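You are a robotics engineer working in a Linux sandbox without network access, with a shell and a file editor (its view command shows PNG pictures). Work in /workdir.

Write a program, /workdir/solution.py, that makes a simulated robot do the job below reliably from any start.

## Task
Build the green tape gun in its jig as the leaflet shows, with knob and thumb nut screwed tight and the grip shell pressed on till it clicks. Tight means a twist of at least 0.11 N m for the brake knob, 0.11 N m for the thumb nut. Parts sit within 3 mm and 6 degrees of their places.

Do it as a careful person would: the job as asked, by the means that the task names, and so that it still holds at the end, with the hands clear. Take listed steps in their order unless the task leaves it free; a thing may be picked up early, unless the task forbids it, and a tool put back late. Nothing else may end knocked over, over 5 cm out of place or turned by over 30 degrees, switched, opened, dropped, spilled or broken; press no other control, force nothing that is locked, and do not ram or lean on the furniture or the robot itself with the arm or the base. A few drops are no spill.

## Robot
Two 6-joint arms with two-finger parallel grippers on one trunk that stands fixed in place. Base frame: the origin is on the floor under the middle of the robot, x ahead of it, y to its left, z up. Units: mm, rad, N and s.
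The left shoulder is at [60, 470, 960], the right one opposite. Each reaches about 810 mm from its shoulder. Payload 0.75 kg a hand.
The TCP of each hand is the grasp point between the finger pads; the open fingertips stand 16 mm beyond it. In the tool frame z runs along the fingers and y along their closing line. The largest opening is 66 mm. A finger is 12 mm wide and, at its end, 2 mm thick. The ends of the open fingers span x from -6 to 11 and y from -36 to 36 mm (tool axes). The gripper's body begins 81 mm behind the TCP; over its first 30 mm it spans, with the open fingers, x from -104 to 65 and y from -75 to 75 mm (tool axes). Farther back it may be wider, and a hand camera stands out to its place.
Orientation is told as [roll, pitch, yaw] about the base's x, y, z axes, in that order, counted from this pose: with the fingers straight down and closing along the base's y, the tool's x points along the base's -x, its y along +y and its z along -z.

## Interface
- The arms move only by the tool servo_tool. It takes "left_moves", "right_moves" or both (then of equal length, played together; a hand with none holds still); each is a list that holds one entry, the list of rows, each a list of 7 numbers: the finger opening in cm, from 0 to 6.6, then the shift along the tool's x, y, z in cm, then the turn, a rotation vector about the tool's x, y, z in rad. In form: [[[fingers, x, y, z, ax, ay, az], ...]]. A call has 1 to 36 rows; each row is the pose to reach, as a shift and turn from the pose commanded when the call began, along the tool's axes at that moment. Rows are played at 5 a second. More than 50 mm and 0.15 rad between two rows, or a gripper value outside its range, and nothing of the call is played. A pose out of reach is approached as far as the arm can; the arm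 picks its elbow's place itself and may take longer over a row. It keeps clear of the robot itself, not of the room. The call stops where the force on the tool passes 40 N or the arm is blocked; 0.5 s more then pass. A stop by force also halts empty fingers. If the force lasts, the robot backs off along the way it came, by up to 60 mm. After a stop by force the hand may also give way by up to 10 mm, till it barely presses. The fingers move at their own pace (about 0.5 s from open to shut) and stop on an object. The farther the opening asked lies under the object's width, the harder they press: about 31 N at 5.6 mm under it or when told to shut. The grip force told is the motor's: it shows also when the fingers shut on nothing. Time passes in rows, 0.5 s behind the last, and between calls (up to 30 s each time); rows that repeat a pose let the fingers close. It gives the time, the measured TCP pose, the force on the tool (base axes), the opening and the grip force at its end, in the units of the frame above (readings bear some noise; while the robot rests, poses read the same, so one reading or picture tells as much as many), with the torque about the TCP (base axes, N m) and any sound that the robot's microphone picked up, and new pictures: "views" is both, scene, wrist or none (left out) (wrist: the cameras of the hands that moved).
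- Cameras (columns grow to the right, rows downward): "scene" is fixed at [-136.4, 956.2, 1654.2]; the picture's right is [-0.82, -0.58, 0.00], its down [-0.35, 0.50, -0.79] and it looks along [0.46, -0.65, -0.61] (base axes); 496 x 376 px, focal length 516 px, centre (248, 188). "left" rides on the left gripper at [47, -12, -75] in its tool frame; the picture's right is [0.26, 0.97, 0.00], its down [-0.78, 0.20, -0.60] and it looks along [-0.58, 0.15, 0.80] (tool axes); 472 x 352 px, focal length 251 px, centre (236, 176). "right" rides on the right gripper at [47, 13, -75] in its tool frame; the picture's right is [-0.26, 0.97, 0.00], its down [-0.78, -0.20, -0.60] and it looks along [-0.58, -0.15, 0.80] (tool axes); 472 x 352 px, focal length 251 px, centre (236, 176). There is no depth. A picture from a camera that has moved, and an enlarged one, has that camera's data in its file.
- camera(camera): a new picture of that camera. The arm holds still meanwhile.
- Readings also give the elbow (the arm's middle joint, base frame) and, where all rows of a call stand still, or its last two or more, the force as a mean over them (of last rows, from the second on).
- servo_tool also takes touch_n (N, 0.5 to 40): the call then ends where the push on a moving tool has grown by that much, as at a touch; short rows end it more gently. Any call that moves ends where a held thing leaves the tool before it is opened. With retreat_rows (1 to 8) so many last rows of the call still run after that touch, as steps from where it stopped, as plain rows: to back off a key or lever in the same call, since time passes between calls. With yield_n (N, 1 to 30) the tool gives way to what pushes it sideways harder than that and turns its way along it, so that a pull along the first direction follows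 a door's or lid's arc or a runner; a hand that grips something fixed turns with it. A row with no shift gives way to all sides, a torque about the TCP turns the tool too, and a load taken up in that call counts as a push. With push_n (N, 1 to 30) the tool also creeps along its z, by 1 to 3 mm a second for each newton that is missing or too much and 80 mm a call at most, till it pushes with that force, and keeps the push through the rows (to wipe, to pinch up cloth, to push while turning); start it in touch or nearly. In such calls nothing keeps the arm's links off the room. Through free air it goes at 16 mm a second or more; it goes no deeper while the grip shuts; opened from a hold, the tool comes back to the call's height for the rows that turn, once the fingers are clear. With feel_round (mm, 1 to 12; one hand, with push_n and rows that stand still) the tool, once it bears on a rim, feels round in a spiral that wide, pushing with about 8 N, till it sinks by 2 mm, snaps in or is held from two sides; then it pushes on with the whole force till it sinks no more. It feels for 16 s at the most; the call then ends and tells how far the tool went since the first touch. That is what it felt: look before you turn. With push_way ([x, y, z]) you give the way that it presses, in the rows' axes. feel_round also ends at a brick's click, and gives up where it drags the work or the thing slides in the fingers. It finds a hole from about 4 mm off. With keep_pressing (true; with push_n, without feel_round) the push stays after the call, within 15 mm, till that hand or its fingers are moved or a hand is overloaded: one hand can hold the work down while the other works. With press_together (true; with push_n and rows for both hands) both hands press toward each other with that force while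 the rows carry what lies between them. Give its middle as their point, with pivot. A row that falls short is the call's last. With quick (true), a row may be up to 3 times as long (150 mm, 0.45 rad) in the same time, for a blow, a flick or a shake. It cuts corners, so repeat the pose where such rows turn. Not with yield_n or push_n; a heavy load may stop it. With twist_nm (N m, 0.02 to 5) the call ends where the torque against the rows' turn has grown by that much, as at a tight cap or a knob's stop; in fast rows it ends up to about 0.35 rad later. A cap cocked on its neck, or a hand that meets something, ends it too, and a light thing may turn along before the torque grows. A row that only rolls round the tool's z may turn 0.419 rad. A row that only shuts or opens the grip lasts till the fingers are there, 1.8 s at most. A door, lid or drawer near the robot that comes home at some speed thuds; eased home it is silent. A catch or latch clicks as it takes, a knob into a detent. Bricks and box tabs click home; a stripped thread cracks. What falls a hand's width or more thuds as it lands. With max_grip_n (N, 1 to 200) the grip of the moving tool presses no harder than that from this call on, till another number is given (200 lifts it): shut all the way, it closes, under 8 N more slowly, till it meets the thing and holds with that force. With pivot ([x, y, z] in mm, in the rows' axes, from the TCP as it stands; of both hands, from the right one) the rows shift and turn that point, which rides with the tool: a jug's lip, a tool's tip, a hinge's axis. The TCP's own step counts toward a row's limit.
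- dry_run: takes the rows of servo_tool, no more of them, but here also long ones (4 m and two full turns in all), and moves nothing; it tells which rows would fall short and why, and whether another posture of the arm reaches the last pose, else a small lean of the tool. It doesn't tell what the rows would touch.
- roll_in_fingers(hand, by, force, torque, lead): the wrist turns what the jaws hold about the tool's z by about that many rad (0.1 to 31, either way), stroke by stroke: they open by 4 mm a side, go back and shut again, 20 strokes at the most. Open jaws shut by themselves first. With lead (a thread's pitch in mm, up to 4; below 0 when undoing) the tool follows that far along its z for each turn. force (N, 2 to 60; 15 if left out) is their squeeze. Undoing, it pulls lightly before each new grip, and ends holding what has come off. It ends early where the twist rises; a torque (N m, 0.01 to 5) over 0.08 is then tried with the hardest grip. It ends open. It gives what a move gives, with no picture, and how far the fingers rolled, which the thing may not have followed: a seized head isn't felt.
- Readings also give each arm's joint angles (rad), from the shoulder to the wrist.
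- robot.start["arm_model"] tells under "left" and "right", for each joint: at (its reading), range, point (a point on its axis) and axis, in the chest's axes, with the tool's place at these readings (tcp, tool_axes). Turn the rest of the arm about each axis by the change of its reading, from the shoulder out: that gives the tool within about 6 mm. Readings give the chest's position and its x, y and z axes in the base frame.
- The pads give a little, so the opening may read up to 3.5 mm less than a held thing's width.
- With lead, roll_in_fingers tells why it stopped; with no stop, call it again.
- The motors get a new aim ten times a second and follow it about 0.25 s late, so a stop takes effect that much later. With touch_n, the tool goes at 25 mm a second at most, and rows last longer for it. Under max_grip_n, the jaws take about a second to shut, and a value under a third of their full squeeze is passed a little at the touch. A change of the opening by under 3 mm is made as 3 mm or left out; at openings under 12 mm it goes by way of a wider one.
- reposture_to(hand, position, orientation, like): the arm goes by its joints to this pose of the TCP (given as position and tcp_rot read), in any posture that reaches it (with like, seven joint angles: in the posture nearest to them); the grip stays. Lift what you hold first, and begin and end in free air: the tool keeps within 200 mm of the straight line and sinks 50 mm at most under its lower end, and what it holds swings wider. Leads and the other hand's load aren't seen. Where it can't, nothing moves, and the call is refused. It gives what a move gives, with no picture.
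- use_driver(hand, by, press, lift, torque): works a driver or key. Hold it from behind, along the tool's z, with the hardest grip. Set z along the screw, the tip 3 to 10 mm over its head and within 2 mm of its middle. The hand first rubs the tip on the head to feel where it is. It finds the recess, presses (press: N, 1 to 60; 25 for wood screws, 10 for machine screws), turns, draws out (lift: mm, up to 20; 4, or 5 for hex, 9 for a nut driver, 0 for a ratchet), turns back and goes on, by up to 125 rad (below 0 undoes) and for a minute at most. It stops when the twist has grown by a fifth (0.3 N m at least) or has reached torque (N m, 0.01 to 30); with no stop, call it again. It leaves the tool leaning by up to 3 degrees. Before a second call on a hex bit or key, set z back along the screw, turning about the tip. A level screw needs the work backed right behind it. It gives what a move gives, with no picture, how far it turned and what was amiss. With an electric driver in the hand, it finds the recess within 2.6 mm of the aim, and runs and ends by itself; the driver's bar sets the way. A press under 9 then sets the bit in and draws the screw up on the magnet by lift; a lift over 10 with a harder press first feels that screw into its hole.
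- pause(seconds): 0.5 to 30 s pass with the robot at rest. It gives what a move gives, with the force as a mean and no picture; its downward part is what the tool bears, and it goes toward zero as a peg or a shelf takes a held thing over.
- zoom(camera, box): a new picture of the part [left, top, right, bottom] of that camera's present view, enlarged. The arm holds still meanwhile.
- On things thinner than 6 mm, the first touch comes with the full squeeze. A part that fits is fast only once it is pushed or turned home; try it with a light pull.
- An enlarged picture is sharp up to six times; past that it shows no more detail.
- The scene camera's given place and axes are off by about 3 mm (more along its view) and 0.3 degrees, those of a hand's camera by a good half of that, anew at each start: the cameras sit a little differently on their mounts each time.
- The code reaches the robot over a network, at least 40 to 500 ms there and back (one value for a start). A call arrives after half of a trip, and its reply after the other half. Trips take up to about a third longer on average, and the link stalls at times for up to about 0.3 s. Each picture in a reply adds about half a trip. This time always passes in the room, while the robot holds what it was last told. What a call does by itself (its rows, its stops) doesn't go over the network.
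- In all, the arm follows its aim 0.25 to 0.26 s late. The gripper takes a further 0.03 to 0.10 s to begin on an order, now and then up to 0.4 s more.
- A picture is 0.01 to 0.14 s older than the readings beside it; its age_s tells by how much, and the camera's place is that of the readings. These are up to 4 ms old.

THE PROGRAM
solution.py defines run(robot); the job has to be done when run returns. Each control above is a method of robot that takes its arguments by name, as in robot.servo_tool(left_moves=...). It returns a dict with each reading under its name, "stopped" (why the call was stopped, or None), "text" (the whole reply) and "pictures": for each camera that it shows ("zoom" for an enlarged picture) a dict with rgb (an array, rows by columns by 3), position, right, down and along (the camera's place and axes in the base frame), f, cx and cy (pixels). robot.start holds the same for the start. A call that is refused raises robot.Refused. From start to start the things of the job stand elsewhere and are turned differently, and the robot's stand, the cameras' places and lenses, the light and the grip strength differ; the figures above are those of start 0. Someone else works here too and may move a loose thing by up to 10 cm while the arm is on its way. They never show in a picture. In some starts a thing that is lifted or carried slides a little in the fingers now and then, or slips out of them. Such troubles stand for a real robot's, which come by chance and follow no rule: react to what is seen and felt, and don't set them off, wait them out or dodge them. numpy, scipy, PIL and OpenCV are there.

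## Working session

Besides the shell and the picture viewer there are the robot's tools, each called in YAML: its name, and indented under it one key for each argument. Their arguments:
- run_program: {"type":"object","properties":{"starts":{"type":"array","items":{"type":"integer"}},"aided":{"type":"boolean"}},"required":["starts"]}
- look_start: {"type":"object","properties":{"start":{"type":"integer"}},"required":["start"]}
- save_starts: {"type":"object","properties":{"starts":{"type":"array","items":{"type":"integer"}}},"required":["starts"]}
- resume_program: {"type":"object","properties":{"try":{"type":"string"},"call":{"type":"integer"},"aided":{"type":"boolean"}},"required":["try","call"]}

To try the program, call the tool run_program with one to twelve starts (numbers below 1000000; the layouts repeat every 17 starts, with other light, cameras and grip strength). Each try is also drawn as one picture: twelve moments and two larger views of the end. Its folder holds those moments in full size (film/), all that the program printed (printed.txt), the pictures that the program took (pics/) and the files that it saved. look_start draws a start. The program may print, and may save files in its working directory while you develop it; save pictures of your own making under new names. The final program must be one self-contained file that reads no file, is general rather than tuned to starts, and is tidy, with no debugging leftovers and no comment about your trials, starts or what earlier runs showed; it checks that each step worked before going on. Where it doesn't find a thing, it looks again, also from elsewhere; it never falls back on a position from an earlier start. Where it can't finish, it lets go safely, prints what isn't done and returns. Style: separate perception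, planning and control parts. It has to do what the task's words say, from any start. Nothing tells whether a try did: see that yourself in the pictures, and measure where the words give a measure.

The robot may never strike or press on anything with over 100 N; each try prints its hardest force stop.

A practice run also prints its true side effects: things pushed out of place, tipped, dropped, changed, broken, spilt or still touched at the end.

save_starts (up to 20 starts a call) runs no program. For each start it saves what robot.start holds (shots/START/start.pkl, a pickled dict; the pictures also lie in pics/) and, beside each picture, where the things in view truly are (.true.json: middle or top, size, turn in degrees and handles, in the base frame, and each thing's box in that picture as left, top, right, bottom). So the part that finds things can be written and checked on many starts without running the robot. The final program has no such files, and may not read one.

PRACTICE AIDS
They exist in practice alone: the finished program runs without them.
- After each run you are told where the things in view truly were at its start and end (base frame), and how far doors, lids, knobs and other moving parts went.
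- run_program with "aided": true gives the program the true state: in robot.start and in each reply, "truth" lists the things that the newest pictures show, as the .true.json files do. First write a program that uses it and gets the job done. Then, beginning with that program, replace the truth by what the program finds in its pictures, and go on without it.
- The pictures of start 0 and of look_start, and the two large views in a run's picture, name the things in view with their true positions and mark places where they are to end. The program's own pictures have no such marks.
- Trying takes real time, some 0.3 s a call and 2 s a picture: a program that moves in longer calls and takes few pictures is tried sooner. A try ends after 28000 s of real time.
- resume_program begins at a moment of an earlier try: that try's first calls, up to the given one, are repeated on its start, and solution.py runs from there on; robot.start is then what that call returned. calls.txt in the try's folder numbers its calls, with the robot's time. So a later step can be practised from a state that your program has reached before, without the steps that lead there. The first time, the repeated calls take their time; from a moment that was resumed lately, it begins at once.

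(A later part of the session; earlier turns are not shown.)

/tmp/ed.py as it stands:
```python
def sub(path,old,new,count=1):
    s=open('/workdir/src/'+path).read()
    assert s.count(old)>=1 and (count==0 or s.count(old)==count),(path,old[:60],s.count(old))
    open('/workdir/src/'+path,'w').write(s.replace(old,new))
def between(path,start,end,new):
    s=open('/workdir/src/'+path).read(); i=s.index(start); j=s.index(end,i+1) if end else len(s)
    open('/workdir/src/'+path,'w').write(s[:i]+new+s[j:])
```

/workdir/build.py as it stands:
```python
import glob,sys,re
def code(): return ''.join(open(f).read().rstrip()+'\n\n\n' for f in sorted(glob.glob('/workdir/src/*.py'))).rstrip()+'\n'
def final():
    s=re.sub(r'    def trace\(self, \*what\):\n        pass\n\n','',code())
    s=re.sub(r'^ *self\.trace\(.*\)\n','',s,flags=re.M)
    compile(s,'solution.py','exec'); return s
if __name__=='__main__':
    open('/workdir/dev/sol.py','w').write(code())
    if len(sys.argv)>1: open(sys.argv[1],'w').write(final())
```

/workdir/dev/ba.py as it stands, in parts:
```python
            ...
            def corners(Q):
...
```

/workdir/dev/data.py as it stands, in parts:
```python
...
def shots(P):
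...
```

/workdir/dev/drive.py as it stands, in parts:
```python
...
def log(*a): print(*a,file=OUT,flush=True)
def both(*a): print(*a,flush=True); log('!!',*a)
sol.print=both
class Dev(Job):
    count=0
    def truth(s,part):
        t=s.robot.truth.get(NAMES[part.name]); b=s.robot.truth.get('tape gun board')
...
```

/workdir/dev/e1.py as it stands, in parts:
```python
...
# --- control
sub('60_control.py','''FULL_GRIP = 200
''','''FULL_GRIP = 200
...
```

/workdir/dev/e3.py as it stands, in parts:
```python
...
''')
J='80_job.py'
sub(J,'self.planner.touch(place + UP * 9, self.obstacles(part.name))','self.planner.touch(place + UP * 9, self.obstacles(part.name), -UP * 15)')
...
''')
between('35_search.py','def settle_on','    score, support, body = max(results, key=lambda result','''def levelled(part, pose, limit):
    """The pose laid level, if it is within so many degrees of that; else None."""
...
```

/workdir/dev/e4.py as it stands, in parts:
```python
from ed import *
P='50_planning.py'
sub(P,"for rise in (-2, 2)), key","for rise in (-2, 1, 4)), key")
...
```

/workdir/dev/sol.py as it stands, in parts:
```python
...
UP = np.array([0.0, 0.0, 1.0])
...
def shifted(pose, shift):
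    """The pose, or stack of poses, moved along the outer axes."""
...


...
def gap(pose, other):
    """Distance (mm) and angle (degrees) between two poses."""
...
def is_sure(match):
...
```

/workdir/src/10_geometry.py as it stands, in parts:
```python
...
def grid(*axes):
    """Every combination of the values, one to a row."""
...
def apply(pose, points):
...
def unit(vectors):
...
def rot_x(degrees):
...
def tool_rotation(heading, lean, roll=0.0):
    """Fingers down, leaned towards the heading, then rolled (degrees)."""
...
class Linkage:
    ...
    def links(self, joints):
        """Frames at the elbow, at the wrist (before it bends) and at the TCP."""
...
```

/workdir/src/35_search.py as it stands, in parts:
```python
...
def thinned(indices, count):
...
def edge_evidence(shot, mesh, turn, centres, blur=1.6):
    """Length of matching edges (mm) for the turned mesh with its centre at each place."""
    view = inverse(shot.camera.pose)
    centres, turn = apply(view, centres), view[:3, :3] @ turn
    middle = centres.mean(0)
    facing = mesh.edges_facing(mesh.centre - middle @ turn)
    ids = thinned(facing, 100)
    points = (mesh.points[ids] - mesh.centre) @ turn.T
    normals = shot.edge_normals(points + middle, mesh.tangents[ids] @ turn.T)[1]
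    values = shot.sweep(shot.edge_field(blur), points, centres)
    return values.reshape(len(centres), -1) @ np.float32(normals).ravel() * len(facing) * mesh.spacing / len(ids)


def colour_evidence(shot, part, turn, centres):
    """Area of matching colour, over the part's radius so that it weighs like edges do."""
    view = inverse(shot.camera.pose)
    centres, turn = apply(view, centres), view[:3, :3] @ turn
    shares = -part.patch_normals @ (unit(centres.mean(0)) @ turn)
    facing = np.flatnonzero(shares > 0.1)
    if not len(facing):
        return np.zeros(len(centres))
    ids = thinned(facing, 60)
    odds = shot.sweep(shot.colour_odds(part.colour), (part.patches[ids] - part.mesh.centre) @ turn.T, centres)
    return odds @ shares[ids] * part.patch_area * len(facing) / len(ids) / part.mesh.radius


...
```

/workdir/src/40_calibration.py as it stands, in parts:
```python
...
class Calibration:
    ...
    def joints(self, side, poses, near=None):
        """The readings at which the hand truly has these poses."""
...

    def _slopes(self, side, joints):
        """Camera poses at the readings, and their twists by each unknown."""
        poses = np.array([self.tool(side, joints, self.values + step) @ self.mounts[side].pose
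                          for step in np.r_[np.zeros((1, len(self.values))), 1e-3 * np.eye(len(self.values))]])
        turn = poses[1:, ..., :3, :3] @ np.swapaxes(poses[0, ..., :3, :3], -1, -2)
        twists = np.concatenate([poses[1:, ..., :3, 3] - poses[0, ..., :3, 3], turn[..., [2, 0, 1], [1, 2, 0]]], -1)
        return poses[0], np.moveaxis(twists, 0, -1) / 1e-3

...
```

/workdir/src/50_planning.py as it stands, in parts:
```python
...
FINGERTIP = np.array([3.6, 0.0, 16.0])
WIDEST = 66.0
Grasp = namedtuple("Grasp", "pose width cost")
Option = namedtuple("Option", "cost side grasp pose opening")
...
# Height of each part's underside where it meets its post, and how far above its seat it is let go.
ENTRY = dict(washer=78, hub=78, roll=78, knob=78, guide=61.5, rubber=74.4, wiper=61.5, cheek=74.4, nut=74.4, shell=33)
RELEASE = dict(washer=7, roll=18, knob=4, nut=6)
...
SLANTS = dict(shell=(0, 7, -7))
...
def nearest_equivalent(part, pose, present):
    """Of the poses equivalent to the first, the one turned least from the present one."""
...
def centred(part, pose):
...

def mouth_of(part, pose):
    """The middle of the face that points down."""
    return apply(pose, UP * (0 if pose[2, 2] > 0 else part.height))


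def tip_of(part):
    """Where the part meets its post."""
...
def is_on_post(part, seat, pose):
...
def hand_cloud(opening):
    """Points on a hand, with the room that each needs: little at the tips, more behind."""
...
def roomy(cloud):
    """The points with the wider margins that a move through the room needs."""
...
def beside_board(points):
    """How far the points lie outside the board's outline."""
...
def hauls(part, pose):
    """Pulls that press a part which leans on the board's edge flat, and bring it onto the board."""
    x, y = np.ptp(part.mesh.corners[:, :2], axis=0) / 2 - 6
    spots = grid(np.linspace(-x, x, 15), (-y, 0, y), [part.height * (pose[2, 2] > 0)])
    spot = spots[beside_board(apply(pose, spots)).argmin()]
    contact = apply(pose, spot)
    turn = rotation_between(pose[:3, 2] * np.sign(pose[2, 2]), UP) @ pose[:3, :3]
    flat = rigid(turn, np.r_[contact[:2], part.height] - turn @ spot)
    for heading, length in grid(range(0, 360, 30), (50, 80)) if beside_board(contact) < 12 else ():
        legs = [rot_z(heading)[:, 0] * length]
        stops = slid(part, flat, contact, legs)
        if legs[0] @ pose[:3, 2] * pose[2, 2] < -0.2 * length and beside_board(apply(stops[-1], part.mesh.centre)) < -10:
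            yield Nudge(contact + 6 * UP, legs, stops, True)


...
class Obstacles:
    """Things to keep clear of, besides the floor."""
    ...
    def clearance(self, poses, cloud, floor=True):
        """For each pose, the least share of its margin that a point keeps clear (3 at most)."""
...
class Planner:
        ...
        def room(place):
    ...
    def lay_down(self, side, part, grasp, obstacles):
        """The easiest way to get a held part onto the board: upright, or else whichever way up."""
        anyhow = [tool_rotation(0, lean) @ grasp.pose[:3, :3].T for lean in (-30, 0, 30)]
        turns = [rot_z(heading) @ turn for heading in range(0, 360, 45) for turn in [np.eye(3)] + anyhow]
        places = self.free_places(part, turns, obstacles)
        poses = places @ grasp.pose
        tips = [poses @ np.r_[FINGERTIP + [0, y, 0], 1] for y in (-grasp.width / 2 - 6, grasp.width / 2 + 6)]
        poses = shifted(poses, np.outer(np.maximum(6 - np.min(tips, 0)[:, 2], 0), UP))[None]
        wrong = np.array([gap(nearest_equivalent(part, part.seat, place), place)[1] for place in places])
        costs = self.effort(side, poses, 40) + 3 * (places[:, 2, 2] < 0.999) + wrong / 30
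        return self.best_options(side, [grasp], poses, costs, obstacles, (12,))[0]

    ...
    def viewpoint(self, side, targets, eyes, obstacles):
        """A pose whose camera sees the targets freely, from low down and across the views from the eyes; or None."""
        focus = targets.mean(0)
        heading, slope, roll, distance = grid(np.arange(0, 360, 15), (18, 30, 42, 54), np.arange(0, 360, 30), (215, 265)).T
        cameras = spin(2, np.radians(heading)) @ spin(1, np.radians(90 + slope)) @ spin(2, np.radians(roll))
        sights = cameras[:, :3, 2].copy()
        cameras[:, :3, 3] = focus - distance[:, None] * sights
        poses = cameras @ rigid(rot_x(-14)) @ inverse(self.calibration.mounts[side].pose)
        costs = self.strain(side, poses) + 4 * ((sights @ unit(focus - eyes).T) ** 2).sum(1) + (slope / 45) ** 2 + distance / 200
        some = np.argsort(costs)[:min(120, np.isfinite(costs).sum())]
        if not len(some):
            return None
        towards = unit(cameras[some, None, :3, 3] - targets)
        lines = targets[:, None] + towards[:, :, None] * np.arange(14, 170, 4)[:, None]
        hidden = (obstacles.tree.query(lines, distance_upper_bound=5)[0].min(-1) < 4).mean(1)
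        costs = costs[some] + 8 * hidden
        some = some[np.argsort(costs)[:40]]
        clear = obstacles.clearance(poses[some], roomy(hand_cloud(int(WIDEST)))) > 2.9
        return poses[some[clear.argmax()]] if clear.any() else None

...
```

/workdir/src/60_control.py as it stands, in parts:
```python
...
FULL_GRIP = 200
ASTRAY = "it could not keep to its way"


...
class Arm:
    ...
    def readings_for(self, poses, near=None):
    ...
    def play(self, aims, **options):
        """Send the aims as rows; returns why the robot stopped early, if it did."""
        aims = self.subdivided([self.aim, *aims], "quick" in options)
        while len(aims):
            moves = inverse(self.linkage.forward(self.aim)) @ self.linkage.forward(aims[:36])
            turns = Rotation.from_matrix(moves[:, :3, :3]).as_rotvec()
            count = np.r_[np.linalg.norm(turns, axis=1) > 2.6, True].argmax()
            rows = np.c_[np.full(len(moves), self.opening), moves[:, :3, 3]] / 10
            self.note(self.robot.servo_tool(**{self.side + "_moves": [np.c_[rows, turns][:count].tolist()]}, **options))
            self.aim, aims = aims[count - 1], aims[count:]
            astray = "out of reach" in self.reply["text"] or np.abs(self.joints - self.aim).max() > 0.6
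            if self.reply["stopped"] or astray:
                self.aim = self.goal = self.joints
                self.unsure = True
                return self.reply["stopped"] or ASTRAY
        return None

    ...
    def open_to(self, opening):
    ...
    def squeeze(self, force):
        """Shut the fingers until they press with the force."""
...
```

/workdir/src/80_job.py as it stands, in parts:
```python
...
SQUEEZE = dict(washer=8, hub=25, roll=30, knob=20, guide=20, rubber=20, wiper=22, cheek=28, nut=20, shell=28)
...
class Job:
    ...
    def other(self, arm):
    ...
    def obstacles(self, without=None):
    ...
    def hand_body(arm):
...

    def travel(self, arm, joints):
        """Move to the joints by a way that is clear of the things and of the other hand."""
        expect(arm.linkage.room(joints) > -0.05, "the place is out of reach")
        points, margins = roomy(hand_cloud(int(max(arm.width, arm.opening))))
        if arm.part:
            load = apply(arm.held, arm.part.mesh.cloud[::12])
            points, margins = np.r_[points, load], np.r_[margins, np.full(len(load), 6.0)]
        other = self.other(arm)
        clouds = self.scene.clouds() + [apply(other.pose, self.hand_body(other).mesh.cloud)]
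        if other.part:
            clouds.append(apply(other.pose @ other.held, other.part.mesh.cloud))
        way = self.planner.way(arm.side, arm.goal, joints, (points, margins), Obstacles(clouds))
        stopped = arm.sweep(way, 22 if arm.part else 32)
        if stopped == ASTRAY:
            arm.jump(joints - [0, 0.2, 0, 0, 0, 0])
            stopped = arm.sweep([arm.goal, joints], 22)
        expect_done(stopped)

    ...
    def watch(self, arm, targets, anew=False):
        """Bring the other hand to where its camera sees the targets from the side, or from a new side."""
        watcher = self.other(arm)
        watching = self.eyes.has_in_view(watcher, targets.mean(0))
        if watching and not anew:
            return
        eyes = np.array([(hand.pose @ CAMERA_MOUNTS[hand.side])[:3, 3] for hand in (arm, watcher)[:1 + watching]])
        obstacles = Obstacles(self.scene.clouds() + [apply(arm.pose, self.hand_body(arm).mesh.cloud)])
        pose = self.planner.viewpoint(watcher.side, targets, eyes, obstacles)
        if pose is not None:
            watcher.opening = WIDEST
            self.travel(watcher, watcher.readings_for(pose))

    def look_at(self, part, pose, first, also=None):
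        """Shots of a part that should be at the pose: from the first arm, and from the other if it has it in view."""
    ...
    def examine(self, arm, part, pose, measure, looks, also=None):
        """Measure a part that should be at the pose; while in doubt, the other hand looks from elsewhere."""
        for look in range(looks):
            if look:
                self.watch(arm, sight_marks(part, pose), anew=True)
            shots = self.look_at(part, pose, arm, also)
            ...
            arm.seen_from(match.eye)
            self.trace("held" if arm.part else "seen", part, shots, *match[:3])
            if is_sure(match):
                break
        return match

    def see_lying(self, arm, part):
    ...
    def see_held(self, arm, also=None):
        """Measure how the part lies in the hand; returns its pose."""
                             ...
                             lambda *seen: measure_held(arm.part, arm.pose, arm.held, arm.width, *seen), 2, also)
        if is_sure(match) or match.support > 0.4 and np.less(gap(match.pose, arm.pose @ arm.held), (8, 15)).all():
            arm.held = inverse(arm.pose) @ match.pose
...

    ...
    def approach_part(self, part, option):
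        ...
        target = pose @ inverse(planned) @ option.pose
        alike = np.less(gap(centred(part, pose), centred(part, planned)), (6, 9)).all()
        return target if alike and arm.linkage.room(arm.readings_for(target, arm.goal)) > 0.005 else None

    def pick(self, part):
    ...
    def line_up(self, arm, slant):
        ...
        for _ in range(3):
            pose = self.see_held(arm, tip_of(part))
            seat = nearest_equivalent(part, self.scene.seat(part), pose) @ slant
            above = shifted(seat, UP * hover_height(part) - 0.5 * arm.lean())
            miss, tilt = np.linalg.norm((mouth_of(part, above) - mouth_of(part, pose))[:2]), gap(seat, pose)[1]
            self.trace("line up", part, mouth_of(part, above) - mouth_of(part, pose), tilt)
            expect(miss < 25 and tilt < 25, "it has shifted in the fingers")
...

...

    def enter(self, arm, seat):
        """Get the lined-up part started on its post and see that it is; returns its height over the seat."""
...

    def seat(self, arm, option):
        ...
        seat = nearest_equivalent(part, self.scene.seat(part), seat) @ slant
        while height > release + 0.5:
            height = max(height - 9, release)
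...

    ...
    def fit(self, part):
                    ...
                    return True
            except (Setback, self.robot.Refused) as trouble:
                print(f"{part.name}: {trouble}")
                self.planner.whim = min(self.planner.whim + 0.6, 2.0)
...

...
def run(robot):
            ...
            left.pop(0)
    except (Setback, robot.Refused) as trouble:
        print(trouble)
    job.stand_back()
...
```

```bash
cd /workdir/dev && python3 - <<'E'
from ed import *
P,J,C,S,K='50_planning.py','80_job.py','60_control.py','35_search.py','40_calibration.py'
sub(S,'''    ids = thinned(facing, 100)
    points =''','''    if not len(facing):
        return np.zeros(len(centres))
    ids = thinned(facing, 100)
    points =''')
sub(P,'''    x, y = np.ptp(part.mesh.corners[:, :2], axis=0) / 2 - 6
    spots = grid(np.linspace(-x, x, 15), (-y, 0, y), [part.height * (pose[2, 2] > 0)])
''','''    end = max(part.mesh.radius - 14, 0)
    spots = grid(np.linspace(-end, end, 15), [0], [part.height * (pose[2, 2] > 0)])
''')
sub(P,'if beside_board(contact) < 12 else','if beside_board(contact) < 24 else')
sub(P,'''[tool_rotation(0, lean) @ grasp.pose[:3, :3].T for lean in (-30, 0, 30)]''',
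      '''[rot_x(roll) @ tool_rotation(0, lean) @ grasp.pose[:3, :3].T for roll, lean in grid((-35, 0, 35), (-30, 0, 30))]''')
sub(P,'"""The easiest way to get a held part onto the board: upright, or else whichever way up."""','"""The easiest way to get a held part onto the board, as nearly upright as the hand can."""')
sub(P,'shell=33)','shell=33.4)')
sub(K,'''    def _slopes(self, side, joints):''','''    def forearm(self, side, joints):
        """Points along the middle of the forearm."""
        elbow, wrist, _ = self.linkages[side].links(joints)
        return apply(self.base, np.linspace(elbow[..., :3, 3], wrist[..., :3, 3], 16, axis=-2))

    def _slopes(self, side, joints):''')
sub(P,'''        clear = obstacles.clearance(poses[some], roomy(hand_cloud(int(WIDEST)))) > 2.9
''','''        forearms = self.calibration.forearm(side, self.calibration.joints(side, poses[some]))
        clear = obstacles.tree.query(forearms)[0].min(1) > 1.7 * FOREARM_RADIUS
        clear &= obstacles.clearance(poses[some], roomy(hand_cloud(int(WIDEST)))) > 2.9
''')
sub(P,'WIDEST = 66.0\n','WIDEST, FOREARM_RADIUS = 66.0, 45.0\n')
sub(J,'''    def travel(self, arm, joints):''','''    def arm_cloud(self, arm):
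        """Points on an arm's hand and forearm, and on what it holds."""
        ball = FOREARM_RADIUS * unit(grid(*[np.linspace(-1, 1, 4)] * 3))
        clouds = [apply(arm.pose, self.hand_body(arm).mesh.cloud), *(self.calibration.forearm(arm.side, arm.joints)[:, None] + ball)]
        return np.concatenate(clouds + ([apply(arm.pose @ arm.held, arm.part.mesh.cloud)] if arm.part else []))

    def travel(self, arm, joints):''')
sub(J,'''        other = self.other(arm)
        clouds = self.scene.clouds() + [apply(other.pose, self.hand_body(other).mesh.cloud)]
        if other.part:
            clouds.append(apply(other.pose @ other.held, other.part.mesh.cloud))
        way = self.planner.way(arm.side, arm.goal, joints, (points, margins), Obstacles(clouds))
''','''        obstacles = Obstacles(self.scene.clouds() + [self.arm_cloud(self.other(arm))])
        way = self.planner.way(arm.side, arm.goal, joints, (points, margins), obstacles)
''')
sub(J,'clear of the things and of the other hand."""','clear of the things and of the other arm."""')
sub(J,'''        obstacles = Obstacles(self.scene.clouds() + [apply(arm.pose, self.hand_body(arm).mesh.cloud)])
        pose = self.planner.viewpoint(watcher.side, targets, eyes, obstacles)
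''','''        pose = self.planner.viewpoint(watcher.side, targets, eyes, Obstacles(self.scene.clouds() + [self.arm_cloud(arm)]))
''')
sub(C,'''                return self.reply["stopped"] or ASTRAY
''','''                return self.reply["stopped"] or (CROSSED if "other arm" in self.reply["text"] else ASTRAY)
''')
sub(C,'ASTRAY = "it could not keep to its way"\n','ASTRAY, CROSSED = "it could not keep to its way", "the other arm is in its way"\n')
E
sed -n 1,90p /workdir/src/10_geometry.py | grep -n "def unit" -A5; grep -n "def apply" -A4 /workdir/src/10_geometry.py; grep -n "def grid" -A4 /workdir/src/*.py
```

```text
38:def unit(vectors):
39-    vectors = np.asarray(vectors, float)
40-    return vectors / (np.linalg.norm(vectors, axis=-1, keepdims=True) + 1e-12)
41-
42-
43-def rotation(vector):
27:def apply(pose, points):
28-    return np.asarray(points, float) @ pose[:3, :3].T + pose[:3, 3]
29-
30-
31-def shifted(pose, shift):
/workdir/src/10_geometry.py:22:def grid(*axes):
/workdir/src/10_geometry.py-23-    """Every combination of the values, one to a row."""
/workdir/src/10_geometry.py-24-    return np.stack(np.meshgrid(*axes, indexing="ij"), -1).reshape(-1, len(axes))
/workdir/src/10_geometry.py-25-
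/workdir/src/10_geometry.py-26-
```

```bash
cd /workdir/dev && python3 - <<'E'
from ed import *
P,J,C,S,K='50_planning.py','80_job.py','60_control.py','35_search.py','40_calibration.py'
sub(J,'''            watcher.opening = WIDEST
            self.travel(watcher, watcher.readings_for(pose))
''','''            watcher.opening = WIDEST
            with contextlib.suppress(Setback):
                self.travel(watcher, watcher.readings_for(pose))
''')
sub(J,'''            if is_sure(match):
                break
        return match
''','''            confirmed = match.support > 0.7 or shots[0].camera is not shots[-1].camera or is_near(part, match.pose, pose, 8, 20)
            if is_sure(match) and confirmed:
                break
        return match
''')
sub(J,'''match.support > 0.4 and np.less(gap(match.pose, arm.pose @ arm.held), (8, 15)).all():''','''match.support > 0.4 and is_near(arm.part, match.pose, arm.pose @ arm.held, 8, 15):''')
sub(J,'''        alike = np.less(gap(centred(part, pose), centred(part, planned)), (6, 9)).all()
        return target if alike and arm.linkage.room(arm.readings_for(target, arm.goal)) > 0.005 else None
''','''        in_reach = arm.linkage.room(arm.readings_for(target, arm.goal)) > 0.005
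        return target if in_reach and is_near(part, pose, planned, 6, 9) else None
''')
sub(P,'''def mouth_of(part, pose):''','''def is_near(part, pose, other, mm, degrees):
    return np.less(gap(centred(part, nearest_equivalent(part, pose, other)), centred(part, other)), (mm, degrees)).all()


def mouth_of(part, pose):''')
sub(J,'''            pose = self.see_held(arm, tip_of(part))
            if is_on_post(part, seat, pose):
                return''','''            pose = self.see_held(arm, tip_of(part))
            if part.name in SLANTS and not is_on_post(part, seat, pose) and is_on_post(part, seat, shifted(pose, -4.5 * UP)):
                pose = self.let_settle(arm, seat)
            if is_on_post(part, seat, pose):
                return''')
sub(J,'''    def enter(self, arm, seat):''','''    def let_settle(self, arm, seat):
        """Ease the fingers so that the part can sink onto its pegs; they shut again unless it does.  Returns its pose."""
        arm.open_to(arm.width + 5)
        pose = self.see_held(arm, tip_of(arm.part))
        if is_on_post(arm.part, seat, pose):
            return pose
        arm.squeeze(SQUEEZE[arm.part.name])
        return self.see_held(arm, tip_of(arm.part))

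    def enter(self, arm, seat):''')
sub(J,'while height > release + 0.5:','while height > release + 3:')
sub(J,'''            except (Setback, self.robot.Refused) as trouble:
                print(f"{part.name}: {trouble}")''','''            except Exception as trouble:
                print(f"{part.name}: {trouble}")''')
sub(J,'''                except (Setback, self.robot.Refused) as trouble:
                    print(f"{arm.side} hand''','''                except Exception as trouble:
                    print(f"{arm.side} hand''')
sub(J,'''    except (Setback, robot.Refused) as trouble:
        print(trouble)''','''    except Exception as trouble:
        print(trouble)''')
s=open('drive.py').read()
s=s.replace("def both(*a): print(*a,flush=True); log('!!',*a)","""def both(*a):
    import traceback
    e=sys.exc_info()[1]
    if e is not None and not isinstance(e,Setback): a=a+('BUG',traceback.format_exc()[-700:])
    print(*a,flush=True); log('!!',*a)""")
open('drive.py','w').write(s)
E
cd .. && python3 build.py && sed -i 's/limit=8/limit=14/' solution.py && grep -n "def is_on_post" -A6 src/50_planning.py
```

```text
113:def is_on_post(part, seat, pose):
114-    seat = nearest_equivalent(part, seat, pose)
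115-    mouth = mouth_of(part, pose)
116-    offset = mouth - mouth_of(part, seat)
117-    return np.linalg.norm(offset[:2]) < 3.5 and offset[2] > -4 and mouth[2] < ENTRY[part.name] - 1.9 and gap(seat, pose)[1] < 10
118-
119-
```

run_program:
  starts: [35,103,31,48,65,22,27,28]
  aided: true

```text
start 35: the program ran to its end; ended at 402 s after 182 calls; force stops 0; side effects: none; picture: runs/037_start35/film.png
truly, at the start (base frame, mm): felt washer middle [480.0, 125.0, 765.0], turned -90.0 degrees; tape hub middle [379.0, 100.0, 770.0], turned -76.0 degrees; red tape roll middle [692.0, 273.0, 774.0], turned -171.0 degrees; rubber roller middle [492.0, -235.0, 780.0], turned -96.0 degrees; guide roller middle [557.0, -212.0, 780.0], turned -115.0 degrees; tape wiper middle [528.0, -381.0, 759.0], turned -111.0 degrees; cheek plate middle [580.0, -305.0, 765.0], turned -90.0 degrees; brake knob middle [575.0, 109.0, 762.0], turned -15.0 degrees; thumb nut middle [393.0, -13.0, 746.0], turned -29.0 degrees; grip shell middle [692.0, -360.0, 759.0], turned 102.0 degrees; tape gun board middle [555.0, -50.0, 757.0], turned -90.0 degrees; tape gun frame middle [564.0, -61.0, 793.0], turned -90.0 degrees
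truly, at the end (base frame, mm): red tape roll middle [692.0, 273.0, 774.0], turned -171.0 degrees; rubber roller middle [492.0, -235.0, 780.0], turned -96.0 degrees; guide roller middle [557.0, -212.0, 780.0], turned -115.0 degrees; tape wiper middle [529.0, -381.0, 759.0], turned -110.0 degrees; cheek plate middle [580.0, -305.0, 765.0], turned -90.0 degrees; thumb nut middle [393.0, -13.0, 746.0], turned -29.0 degrees; grip shell middle [595.0, -124.0, 790.0], turned -90.0 degrees
truly, parts that move: orange gun brake knob turns from 0 (shut) to 180 (open) degrees: 0 at the start, 0 to 0 on the way, 0 at the end; orange gun hub turns from 0 (shut) to 360 (open) degrees: -0 at the start, -0 to -0 on the way, -0 at the end; orange gun tape guide turns from 0 (shut) to 38 (open) degrees: -0.2 at the start, -0.2 to -0.2 on the way, -0.2 at the end; orange gun roller turns from 0 (shut) to 360 (open) degrees: -0 at the start, -0 to -0 on the way, -0 at the end
LEFT [] calls 182 cpu 144

start 103: the program ran to its end; ended at 573 s after 221 calls; force stops 0; side effects: none; picture: runs/037_start103/film.png
truly, at the start (base frame, mm): felt washer middle [480.0, 125.0, 765.0], turned -90.0 degrees; tape hub middle [379.0, 100.0, 770.0], turned -76.0 degrees; red tape roll middle [692.0, 273.0, 774.0], turned -171.0 degrees; rubber roller middle [492.0, -235.0, 780.0], turned -96.0 degrees; guide roller middle [557.0, -212.0, 780.0], turned -115.0 degrees; tape wiper middle [528.0, -381.0, 759.0], turned -111.0 degrees; cheek plate middle [580.0, -305.0, 765.0], turned -90.0 degrees; brake knob middle [575.0, 109.0, 762.0], turned -15.0 degrees; thumb nut middle [393.0, -13.0, 746.0], turned -29.0 degrees; grip shell middle [692.0, -360.0,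 759.0], turned 102.0 degrees; tape gun frame middle [564.0, -61.0, 793.0], turned -90.0 degrees; tape gun board middle [555.0, -50.0, 757.0], turned -90.0 degrees
truly, at the end (base frame, mm): felt washer middle [480.0, 125.0, 765.0], turned -90.0 degrees; tape hub middle [379.0, 100.0, 770.0], turned -76.0 degrees; red tape roll middle [692.0, 273.0, 774.0], turned -171.0 degrees; rubber roller middle [492.0, -235.0, 780.0], turned -96.0 degrees; guide roller middle [557.0, -212.0, 780.0], turned -115.0 degrees; tape wiper middle [529.0, -381.0, 759.0], turned -110.0 degrees; cheek plate middle [580.0, -305.0, 765.0], turned -90.0 degrees; brake knob middle [575.0, 109.0, 762.0], turned -15.0 degrees; thumb nut middle [393.0, -13.0, 746.0], turned -29.0 degrees; grip shell middle [596.0, -123.0, 791.0], turned -91.0 degrees; tape gun frame middle [564.0, -61.0, 793.0], turned -90.0 degrees; tape gun board middle [555.0, -50.0, 757.0], turned -90.0 degrees; tape gun leaflet middle [826.0, -33.0, 873.0], turned -88.0 degrees; orange tape gun middle [836.0, -407.0, 782.0], turned -3.0 degrees; orange gun tape guide middle [877.0, -408.0, 786.0], turned to -0.2 degrees (shut 0.0, open 38.0); orange gun brake knob middle [794.0, -495.0, 823.0], turned to 0.0 degrees (shut 0.0, open 180.0)
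truly, parts that move: orange gun brake knob turns from 0 (shut) to 180 (open) degrees: 0 at the start, 0 to 0 on the way, 0 at the end; orange gun hub turns from 0 (shut) to 360 (open) degrees: -0 at the start, -0 to -0 on the way, -0 at the end; orange gun tape guide turns from 0 (shut) to 38 (open) degrees: -0.2 at the start, -0.2 to -0.2 on the way, -0.2 at the end; orange gun roller turns from 0 (shut) to 360 (open) degrees: -0 at the start, -0 to -0 on the way, -0 at the end
shell: not where it was
shell: the other hand could not take it over
shell: the other hand could not take it over
LEFT ['shell'] calls 221 cpu 284

start 31: the program ran to its end; ended at 445 s after 172 calls; force stops 0; side effects: gun grip is still touched; picture: runs/037_start31/film.png
truly, at the start (base frame, mm): felt washer middle [480.0, 225.0, 765.0], turned -90.0 degrees; tape hub middle [408.0, 96.0, 781.0], turned -155.0 degrees; red tape roll middle [526.0, 396.0, 778.0], turned -57.0 degrees; rubber roller middle [495.0, -110.0, 780.0], turned -90.0 degrees; guide roller middle [535.0, -166.0, 780.0], turned 20.0 degrees; tape wiper middle [577.0, -321.0, 765.0], turned 11.0 degrees; cheek plate middle [580.0, -205.0, 765.0], turned -90.0 degrees; brake knob middle [661.0, 213.0, 762.0], turned -138.0 degrees; thumb nut middle [465.0, -297.0, 760.0], turned 81.0 degrees; grip shell middle [700.0, -288.0, 755.0], turned -102.0 degrees; tape gun frame middle [564.0, 39.0, 793.0], turned -90.0 degrees; tape gun board middle [555.0, 50.0, 757.0], turned -90.0 degrees
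truly, at the end (base frame, mm): felt washer middle [480.0, 225.0, 765.0], turned -90.0 degrees; tape hub middle [408.0, 96.0, 781.0], turned -155.0 degrees; red tape roll middle [526.0, 396.0, 778.0], turned -57.0 degrees; rubber roller middle [496.0, -111.0, 780.0], turned -91.0 degrees; guide roller middle [535.0, -166.0, 780.0], turned 20.0 degrees; tape wiper middle [577.0, -321.0, 765.0], turned 11.0 degrees; cheek plate middle [580.0, -205.0, 765.0], turned -90.0 degrees; brake knob middle [661.0, 213.0, 762.0], turned -138.0 degrees; thumb nut middle [465.0, -297.0, 760.0], turned 81.0 degrees; grip shell middle [485.0, -40.0, 801.0], turned -105.0 degrees; tape gun frame middle [564.0, 39.0, 793.0], turned -90.0 degrees; tape gun board middle [555.0, 50.0, 757.0], turned -90.0 degrees; tape gun leaflet middle [817.0, 95.0, 873.0], turned -87.0 degrees; orange tape gun middle [858.0, -306.0, 782.0], turned 2.0 degrees
truly, parts that move: orange gun brake knob turns from 0 (shut) to 180 (open) degrees: 0 at the start, 0 to 0 on the way, 0 at the end; orange gun hub turns from 0 (shut) to 360 (open) degrees: -0 at the start, -0 to -0 on the way, -0 at the end; orange gun tape guide turns from 0 (shut) to 38 (open) degrees: -0.2 at the start, -0.2 to -0.2 on the way, -0.2 at the end; orange gun roller turns from 0 (shut) to 360 (open) degrees: -0 at the start, -0 to -0 on the way, -0 at the end
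LEFT ['shell'] calls 172 cpu 205

start 48: the program ran to its end; ended at 393 s after 154 calls; force stops 0; side effects: none; picture: runs/037_start48/film.png
truly, at the start (base frame, mm): felt washer middle [480.0, 225.0, 765.0], turned -90.0 degrees; tape hub middle [408.0, 96.0, 781.0], turned -155.0 degrees; red tape roll middle [526.0, 396.0, 778.0], turned -57.0 degrees; rubber roller middle [495.0, -110.0, 780.0], turned -90.0 degrees; guide roller middle [535.0, -166.0, 780.0], turned 20.0 degrees; tape wiper middle [577.0, -321.0, 765.0], turned 11.0 degrees; cheek plate middle [580.0, -205.0, 765.0], turned -90.0 degrees; brake knob middle [661.0, 213.0, 762.0], turned -138.0 degrees; thumb nut middle [465.0, -297.0, 760.0], turned 81.0 degrees; grip shell middle [700.0, -288.0, 755.0], turned -102.0 degrees; tape gun board middle [555.0, 50.0, 757.0], turned -90.0 degrees; tape gun frame middle [564.0, 39.0, 793.0], turned -90.0 degrees; tape gun leaflet middle [817.0, 95.0, 873.0], turned -87.0 degrees
truly, at the end (base frame, mm): tape hub middle [408.0, 96.0, 781.0], turned -156.0 degrees; red tape roll middle [526.0, 396.0, 778.0], turned -57.0 degrees; rubber roller middle [495.0, -110.0, 780.0], turned -90.0 degrees; guide roller middle [535.0, -166.0, 780.0], turned 20.0 degrees; tape wiper middle [577.0, -321.0, 765.0], turned 11.0 degrees; cheek plate middle [580.0, -205.0, 765.0], turned -90.0 degrees; thumb nut middle [465.0, -297.0, 760.0], turned 81.0 degrees; grip shell middle [595.0, -23.0, 790.0], turned -90.0 degrees
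truly, parts that move: orange gun brake knob turns from 0 (shut) to 180 (open) degrees: 0 at the start, 0 to 0 on the way, 0 at the end; orange gun hub turns from 0 (shut) to 360 (open) degrees: -0 at the start, -0 to -0 on the way, -0 at the end; orange gun tape guide turns from 0 (shut) to 38 (open) degrees: -0.2 at the start, -0.2 to -0.2 on the way, -0.2 at the end; orange gun roller turns from 0 (shut) to 360 (open) degrees: -0 at the start, -0 to -0 on the way, -0 at the end
shell: the arm was stopped (it could not keep to its way)
LEFT [] calls 154 cpu 118

start 65: the program ran to its end; ended at 231 s after 113 calls; force stops 0; side effects: none; picture: runs/037_start65/film.png
truly, at the start (base frame, mm): felt washer middle [480.0, 225.0, 765.0], turned -90.0 degrees; tape hub middle [408.0, 96.0, 781.0], turned -155.0 degrees; red tape roll middle [526.0, 396.0, 778.0], turned -57.0 degrees; rubber roller middle [495.0, -110.0, 780.0], turned -90.0 degrees; guide roller middle [535.0, -166.0, 780.0], turned 20.0 degrees; tape wiper middle [577.0, -321.0, 765.0], turned 11.0 degrees; cheek plate middle [580.0, -205.0, 765.0], turned -90.0 degrees; brake knob middle [661.0, 213.0, 762.0], turned -138.0 degrees; thumb nut middle [465.0, -297.0, 760.0], turned 81.0 degrees; grip shell middle [700.0, -288.0, 755.0], turned -102.0 degrees; tape gun board middle [555.0, 50.0, 757.0], turned -90.0 degrees; tape gun frame middle [564.0, 39.0, 793.0], turned -90.0 degrees
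truly, at the end (base frame, mm): felt washer middle [480.0, 225.0, 765.0], turned -90.0 degrees; tape hub middle [408.0, 96.0, 781.0], turned -156.0 degrees; red tape roll middle [526.0, 396.0, 778.0], turned -57.0 degrees; rubber roller middle [495.0, -110.0, 780.0], turned -90.0 degrees; guide roller middle [535.0, -166.0, 780.0], turned 20.0 degrees; tape wiper middle [577.0, -321.0, 765.0], turned 11.0 degrees; cheek plate middle [580.0, -205.0, 765.0], turned -90.0 degrees; brake knob middle [661.0, 213.0, 762.0], turned -138.0 degrees; thumb nut middle [465.0, -297.0, 760.0], turned 81.0 degrees; grip shell middle [596.0, -24.0, 790.0], turned -90.0 degrees
truly, parts that move: orange gun brake knob turns from 0 (shut) to 180 (open) degrees: 0 at the start, 0 to 0 on the way, 0 at the end; orange gun hub turns from 0 (shut) to 360 (open) degrees: -0 at the start, -0 to -0 on the way, -0 at the end; orange gun tape guide turns from 0 (shut) to 38 (open) degrees: -0.2 at the start, -0.2 to -0.2 on the way, -0.2 at the end; orange gun roller turns from 0 (shut) to 360 (open) degrees: -0 at the start, -0 to -0 on the way, -0 at the end
shell: the fingers missed it
LEFT [] calls 113 cpu 92

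start 22: the program ran to its end; ended at 334 s after 139 calls; force stops 0; side effects: none; picture: runs/037_start22/film.png
truly, at the start (base frame, mm): felt washer middle [430.0, 225.0, 765.0], turned -90.0 degrees; tape hub middle [362.0, 389.0, 782.0], turned -152.0 degrees; red tape roll middle [622.0, 387.0, 775.0], turned 175.0 degrees; rubber roller middle [631.0, -113.0, 780.0], turned 163.0 degrees; guide roller middle [519.0, -111.0, 780.0], turned -34.0 degrees; tape wiper middle [563.0, -313.0, 765.0], turned -24.0 degrees; cheek plate middle [530.0, -205.0, 765.0], turned -90.0 degrees; brake knob middle [619.0, 234.0, 762.0], turned 17.0 degrees; thumb nut middle [340.0, 189.0, 746.0], turned -112.0 degrees; grip shell middle [646.0, -242.0, 757.0], turned -84.0 degrees; tape gun frame middle [514.0, 39.0, 793.0], turned -90.0 degrees; tape gun board middle [505.0, 50.0, 757.0], turned -90.0 degrees
truly, at the end (base frame, mm): felt washer middle [430.0, 225.0, 765.0], turned -90.0 degrees; tape hub middle [362.0, 389.0, 782.0], turned -152.0 degrees; red tape roll middle [622.0, 387.0, 774.0], turned 175.0 degrees; rubber roller middle [631.0, -113.0, 780.0], turned 163.0 degrees; guide roller middle [519.0, -111.0, 780.0], turned -34.0 degrees; cheek plate middle [530.0, -205.0, 765.0], turned -90.0 degrees; brake knob middle [619.0, 234.0, 762.0], turned 17.0 degrees; thumb nut middle [340.0, 189.0, 746.0], turned -112.0 degrees; grip shell middle [546.0, -23.0, 790.0], turned -90.0 degrees
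truly, parts that move: orange gun brake knob turns from 0 (shut) to 180 (open) degrees: 0 at the start, 0 to 0 on the way, 0 at the end; orange gun hub turns from 0 (shut) to 360 (open) degrees: -0 at the start, -0 to -0 on the way, -0 at the end; orange gun tape guide turns from 0 (shut) to 38 (open) degrees: -0.2 at the start, -0.2 to -0.2 on the way, -0.2 at the end; orange gun roller turns from 0 (shut) to 360 (open) degrees: -0 at the start, -0 to -0 on the way, -0 at the end
shell: the other hand could not take it over
LEFT [] calls 139 cpu 139

start 27: the program ran to its end; ended at 363 s after 178 calls; force stops 0; side effects: none; picture: runs/037_start27/film.png
truly, at the start (base frame, mm): felt washer middle [480.0, 225.0, 765.0], turned -90.0 degrees; tape hub middle [495.0, 325.0, 784.0], turned -90.0 degrees; red tape roll middle [633.0, 357.0, 778.0], turned 143.0 degrees; rubber roller middle [551.0, -113.0, 780.0], turned -137.0 degrees; guide roller middle [659.0, -129.0, 780.0], turned -20.0 degrees; tape wiper middle [681.0, -251.0, 759.0], turned 87.0 degrees; cheek plate middle [580.0, -205.0, 765.0], turned -90.0 degrees; brake knob middle [607.0, 225.0, 762.0], turned -172.0 degrees; thumb nut middle [459.0, -234.0, 760.0], turned -3.0 degrees; grip shell middle [502.0, -313.0, 755.0], turned -1.0 degrees; tape gun frame middle [564.0, 39.0, 793.0], turned -90.0 degrees; tape gun board middle [555.0, 50.0, 757.0], turned -90.0 degrees
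truly, at the end (base frame, mm): felt washer middle [480.0, 225.0, 765.0], turned -90.0 degrees; tape hub middle [495.0, 325.0, 784.0], turned -90.0 degrees; red tape roll middle [633.0, 357.0, 778.0], turned 143.0 degrees; rubber roller middle [551.0, -113.0, 780.0], turned -137.0 degrees; guide roller middle [659.0, -129.0, 780.0], turned -20.0 degrees; tape wiper middle [681.0, -251.0, 759.0], turned 87.0 degrees; cheek plate middle [580.0, -205.0, 765.0], turned -90.0 degrees; brake knob middle [607.0, 225.0, 762.0], turned -172.0 degrees; thumb nut middle [459.0, -234.0, 760.0], turned -3.0 degrees; grip shell middle [595.0, -24.0, 790.0], turned -91.0 degrees
truly, parts that move: orange gun brake knob turns from 0 (shut) to 180 (open) degrees: 0 at the start, 0 to 0 on the way, 0 at the end; orange gun hub turns from 0 (shut) to 360 (open) degrees: -0 at the start, -0 to -0 on the way, -0 at the end; orange gun tape guide turns from 0 (shut) to 38 (open) degrees: -0.2 at the start, -0.2 to -0.2 on the way, -0.2 at the end; orange gun roller turns from 0 (shut) to 360 (open) degrees: -0 at the start, -0 to -0 on the way, -0 at the end
shell: it did not go onto its post
shell: it did not go onto its post
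LEFT [] calls 178 cpu 86

start 28: the program ran to its end; ended at 226 s after 102 calls; force stops 0; side effects: none; picture: runs/037_start28/film.png
truly, at the start (base frame, mm): felt washer middle [480.0, 175.0, 765.0], turned -90.0 degrees; tape hub middle [450.0, 270.0, 784.0], turned 79.0 degrees; red tape roll middle [628.0, 317.0, 778.0], turned -114.0 degrees; rubber roller middle [495.0, -160.0, 780.0], turned -90.0 degrees; guide roller middle [653.0, -123.0, 780.0], turned -83.0 degrees; tape wiper middle [578.0, -350.0, 759.0], turned 152.0 degrees; cheek plate middle [580.0, -255.0, 765.0], turned -90.0 degrees; brake knob middle [546.0, 161.0, 762.0], turned -120.0 degrees; thumb nut middle [397.0, -255.0, 746.0], turned 164.0 degrees; grip shell middle [674.0, -258.0, 761.0], turned -14.0 degrees; tape gun board middle [555.0, 0.0, 757.0], turned -90.0 degrees; tape gun frame middle [564.0, -11.0, 793.0], turned -90.0 degrees
truly, at the end (base frame, mm): felt washer middle [480.0, 175.0, 765.0], turned -90.0 degrees; tape hub middle [450.0, 270.0, 784.0], turned 79.0 degrees; red tape roll middle [628.0, 317.0, 778.0], turned -114.0 degrees; rubber roller middle [495.0, -160.0, 780.0], turned -90.0 degrees; guide roller middle [653.0, -123.0, 780.0], turned -83.0 degrees; tape wiper middle [578.0, -350.0, 759.0], turned 152.0 degrees; cheek plate middle [580.0, -255.0, 765.0], turned -90.0 degrees; brake knob middle [546.0, 161.0, 762.0], turned -120.0 degrees; thumb nut middle [397.0, -255.0, 746.0], turned 164.0 degrees; grip shell middle [597.0, -73.0, 790.0], turned -90.0 degrees
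truly, parts that move: orange gun brake knob turns from 0 (shut) to 180 (open) degrees: 0 at the start, 0 to 0 on the way, 0 at the end; orange gun hub turns from 0 (shut) to 360 (open) degrees: -0 at the start, -0 to -0 on the way, -0 at the end; orange gun tape guide turns from 0 (shut) to 38 (open) degrees: -0.2 at the start, -0.2 to -0.2 on the way, -0.2 at the end; orange gun roller turns from 0 (shut) to 360 (open) degrees: -0 at the start, -0 to -0 on the way, -0 at the end
LEFT [] calls 102 cpu 71
```

```bash
cd /workdir; ls src dev | head -80; wc -l src/*.py; grep -v "found\|checkpoint\|unregistered\|far " runs/037_start31/trace.txt | cut -c1-190 | head -120
```

```text
dev:
__pycache__
ba.py
c1.py
c2.py
c3.py
c4.py
c5.py
c6.py
c7.py
c8.py
c9.py
cams.pkl
colours.pkl
data.py
devsol.py
drive.py
dumps.py
dv.py
e1.py
e2.py
e3.py
e4.py
ed.py
g1.py
g2.py
g3.py
harness.py
k.py
labels.pkl
ld.py
n1.py
n2.py
n3.py
p1.py
p2.py
p3.py
p4.py
p5.py
p6.py
p7.py
p8.py
par.json
pm.py
q1.py
q2.py
q3.py
q4.py
q5.py
r1.py
raw.py
replay.py
s1.py
sag.py
sol.py
src_bak1
src_bak2
src_bak3
src_bak4
src_bak5
src_bak6
src_bak7
survey.pkl
t1.py
t2.py
t3.py
t4.py
t5.py
t6.py
t7.py
t8.py
trace.txt
v1.py
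v2.py
worlds.pkl
x1.py
x2.py

src:
00_header.py
    19 src/00_header.py
   174 src/10_geometry.py
   159 src/20_shapes.py
   145 src/25_models.py
   347 src/30_fit.py
   302 src/35_search.py
   116 src/37_measure.py
   100 src/40_calibration.py
   173 src/45_scene.py
   597 src/50_planning.py
   213 src/60_control.py
   576 src/80_job.py
  2921 total
[31 80s] seen shell v1 sup 0.73 sc 9.8 [ 145.3 -338.     2.1] tilt 34 ([145, -338, 1], 33, -102) n2
[34 87s] seen shell v2 sup 0.70 sc 3.3 [ 149.9 -333.3   -3.3] tilt 33 ([145, -338, 1], 33, -102) n2
[37 98s] seen shell v3 sup 0.76 sc 4.7 [ 146.8 -334.6    0.8] tilt 32 ([145, -338, 1], 33, -102) n2
[49 121s] at grasp shell right [-0.6 -0.6  0.8] 23.8 0
[51 123s] shut shell 15.4 15.591532
[54 125s] held shell v4 sup 0.74 sc 2.2 [ 147.8 -336.2   35.9] tilt 47 ([146, -338, 36], 47, -107) n2 in [-17.4   2.4  61.6] w 14.2
[54 125s] move shell right
[61 158s] seen shell v5 sup 0.77 sc 5.6 [ -15.3 -102.6   15.3] tilt 98 ([-19, -125, 16], 90, -94) n2
[64 166s] seen shell v6 sup 0.73 sc 3.8 [ -15.4 -103.6   14.8] tilt 99 ([-19, -125, 16], 90, -94) n2
[76 187s] at grasp shell right [-1.1  1.2  0. ] 3.1 1.0
[78 189s] shut shell 13.9 14.2
[80 191s] held shell v7 sup 0.73 sc 2.7 [ -14.1 -105.2   50. ] tilt 98 ([-18, -126, 55], 82, -95) n1 in [ 2.3  0.9 16. ] w 13.9
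[80 191s] move shell right
[87 220s] seen shell v8 sup 0.69 sc 2.6 [-113.7 -264.9   16. ] tilt 91 ([-114, -286, 16], 90, -90) n2
[92 228s] seen shell v9 sup 0.77 sc 5.4 [-113.5 -286.4   17.1] tilt 86 ([-114, -286, 16], 90, -90) n4
[96 242s] seen shell v10 sup 0.75 sc 5.8 [-114.5 -286.4   17.4] tilt 90 ([-114, -286, 16], 90, -90) n2
[99 246s] seen shell v11 sup 0.85 sc 3.6 [-114.1 -285.9   16.2] tilt 90 ([-114, -286, 16], 90, -90) n2
[104 254s] at grasp shell right [0.1 0.  0.7] 1.7 1.0
[106 256s] shut shell 13.9 14.2
[108 258s] held shell v12 sup 0.79 sc 2.9 [-114.6 -285.9   57.9] tilt 87 ([-114, -286, 56], 89, -90) n1 in [ 3.9 -0.1 14.6] w 13.9
[108 258s] move shell right
[116 295s] seen shell v13 sup 0.77 sc 4.7 [ -85.9 -252.    14. ] tilt 90 ([-84, -252, 16], 90, 65) n2
[120 310s] seen shell v14 sup 0.79 sc 3.1 [ -82.1 -248.9   12.7] tilt 91 ([-84, -252, 16], 90, 65) n2
[131 329s] at grasp shell right [-1.4 -1.6  0.6] 1.8 1.0
[133 331s] shut shell 14.2 14.2
[135 333s] held shell v15 sup 0.81 sc 3.8 [ -80.3 -249.4   53.9] tilt 95 ([-83, -251, 57], 90, 66) n1 in [ 7.4  0.1 15.9] w 14.2
[135 333s] move shell right
[143 370s] seen shell v16 sup 0.78 sc 8.6 [-71.1 -45.6  17.3] tilt 89 ([-72, -46, 20], 88, -113) n2
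[147 386s] seen shell v17 sup 0.83 sc 3.9 [-72.7 -46.4  21.1] tilt 88 ([-72, -46, 20], 88, -113) n2
[152 396s] at grasp shell right [-0.1 -0.4 -0.3] 2.5 1.3
[154 398s] shut shell 14.2 14.2
[156 400s] held shell v18 sup 0.80 sc 3.5 [-74.5 -47.3  57.7] tilt 88 ([-74, -47, 57], 88, -113) n1 in [-22.8  -0.5  23.6] w 14.2
[156 400s] move shell right
[163 428s] seen shell v19 sup 0.81 sc 7.3 [-71.3 -89.9   6.1] tilt 179 ([-72, -90, 7], 180, -104) n2
[166 437s] seen shell v20 sup 0.82 sc 5.3 [-73.1 -90.8   7.7] tilt 180 ([-72, -90, 7], 180, -104) n2
[168 441s] at grasp shell right [-1.3 -0.   0.1] 3.0 1.4
[170 443s] shut shell 32.2 33
[172 445s] held shell v21 sup 0.79 sc 4.4 [-70.4 -90.3  47. ] tilt 178 ([-70, -90, 47], 180, -105) n1 in [ 5.1  1.7 15.1] w 32.2
!! LEFT ['shell'] calls 172 cpu 205
```

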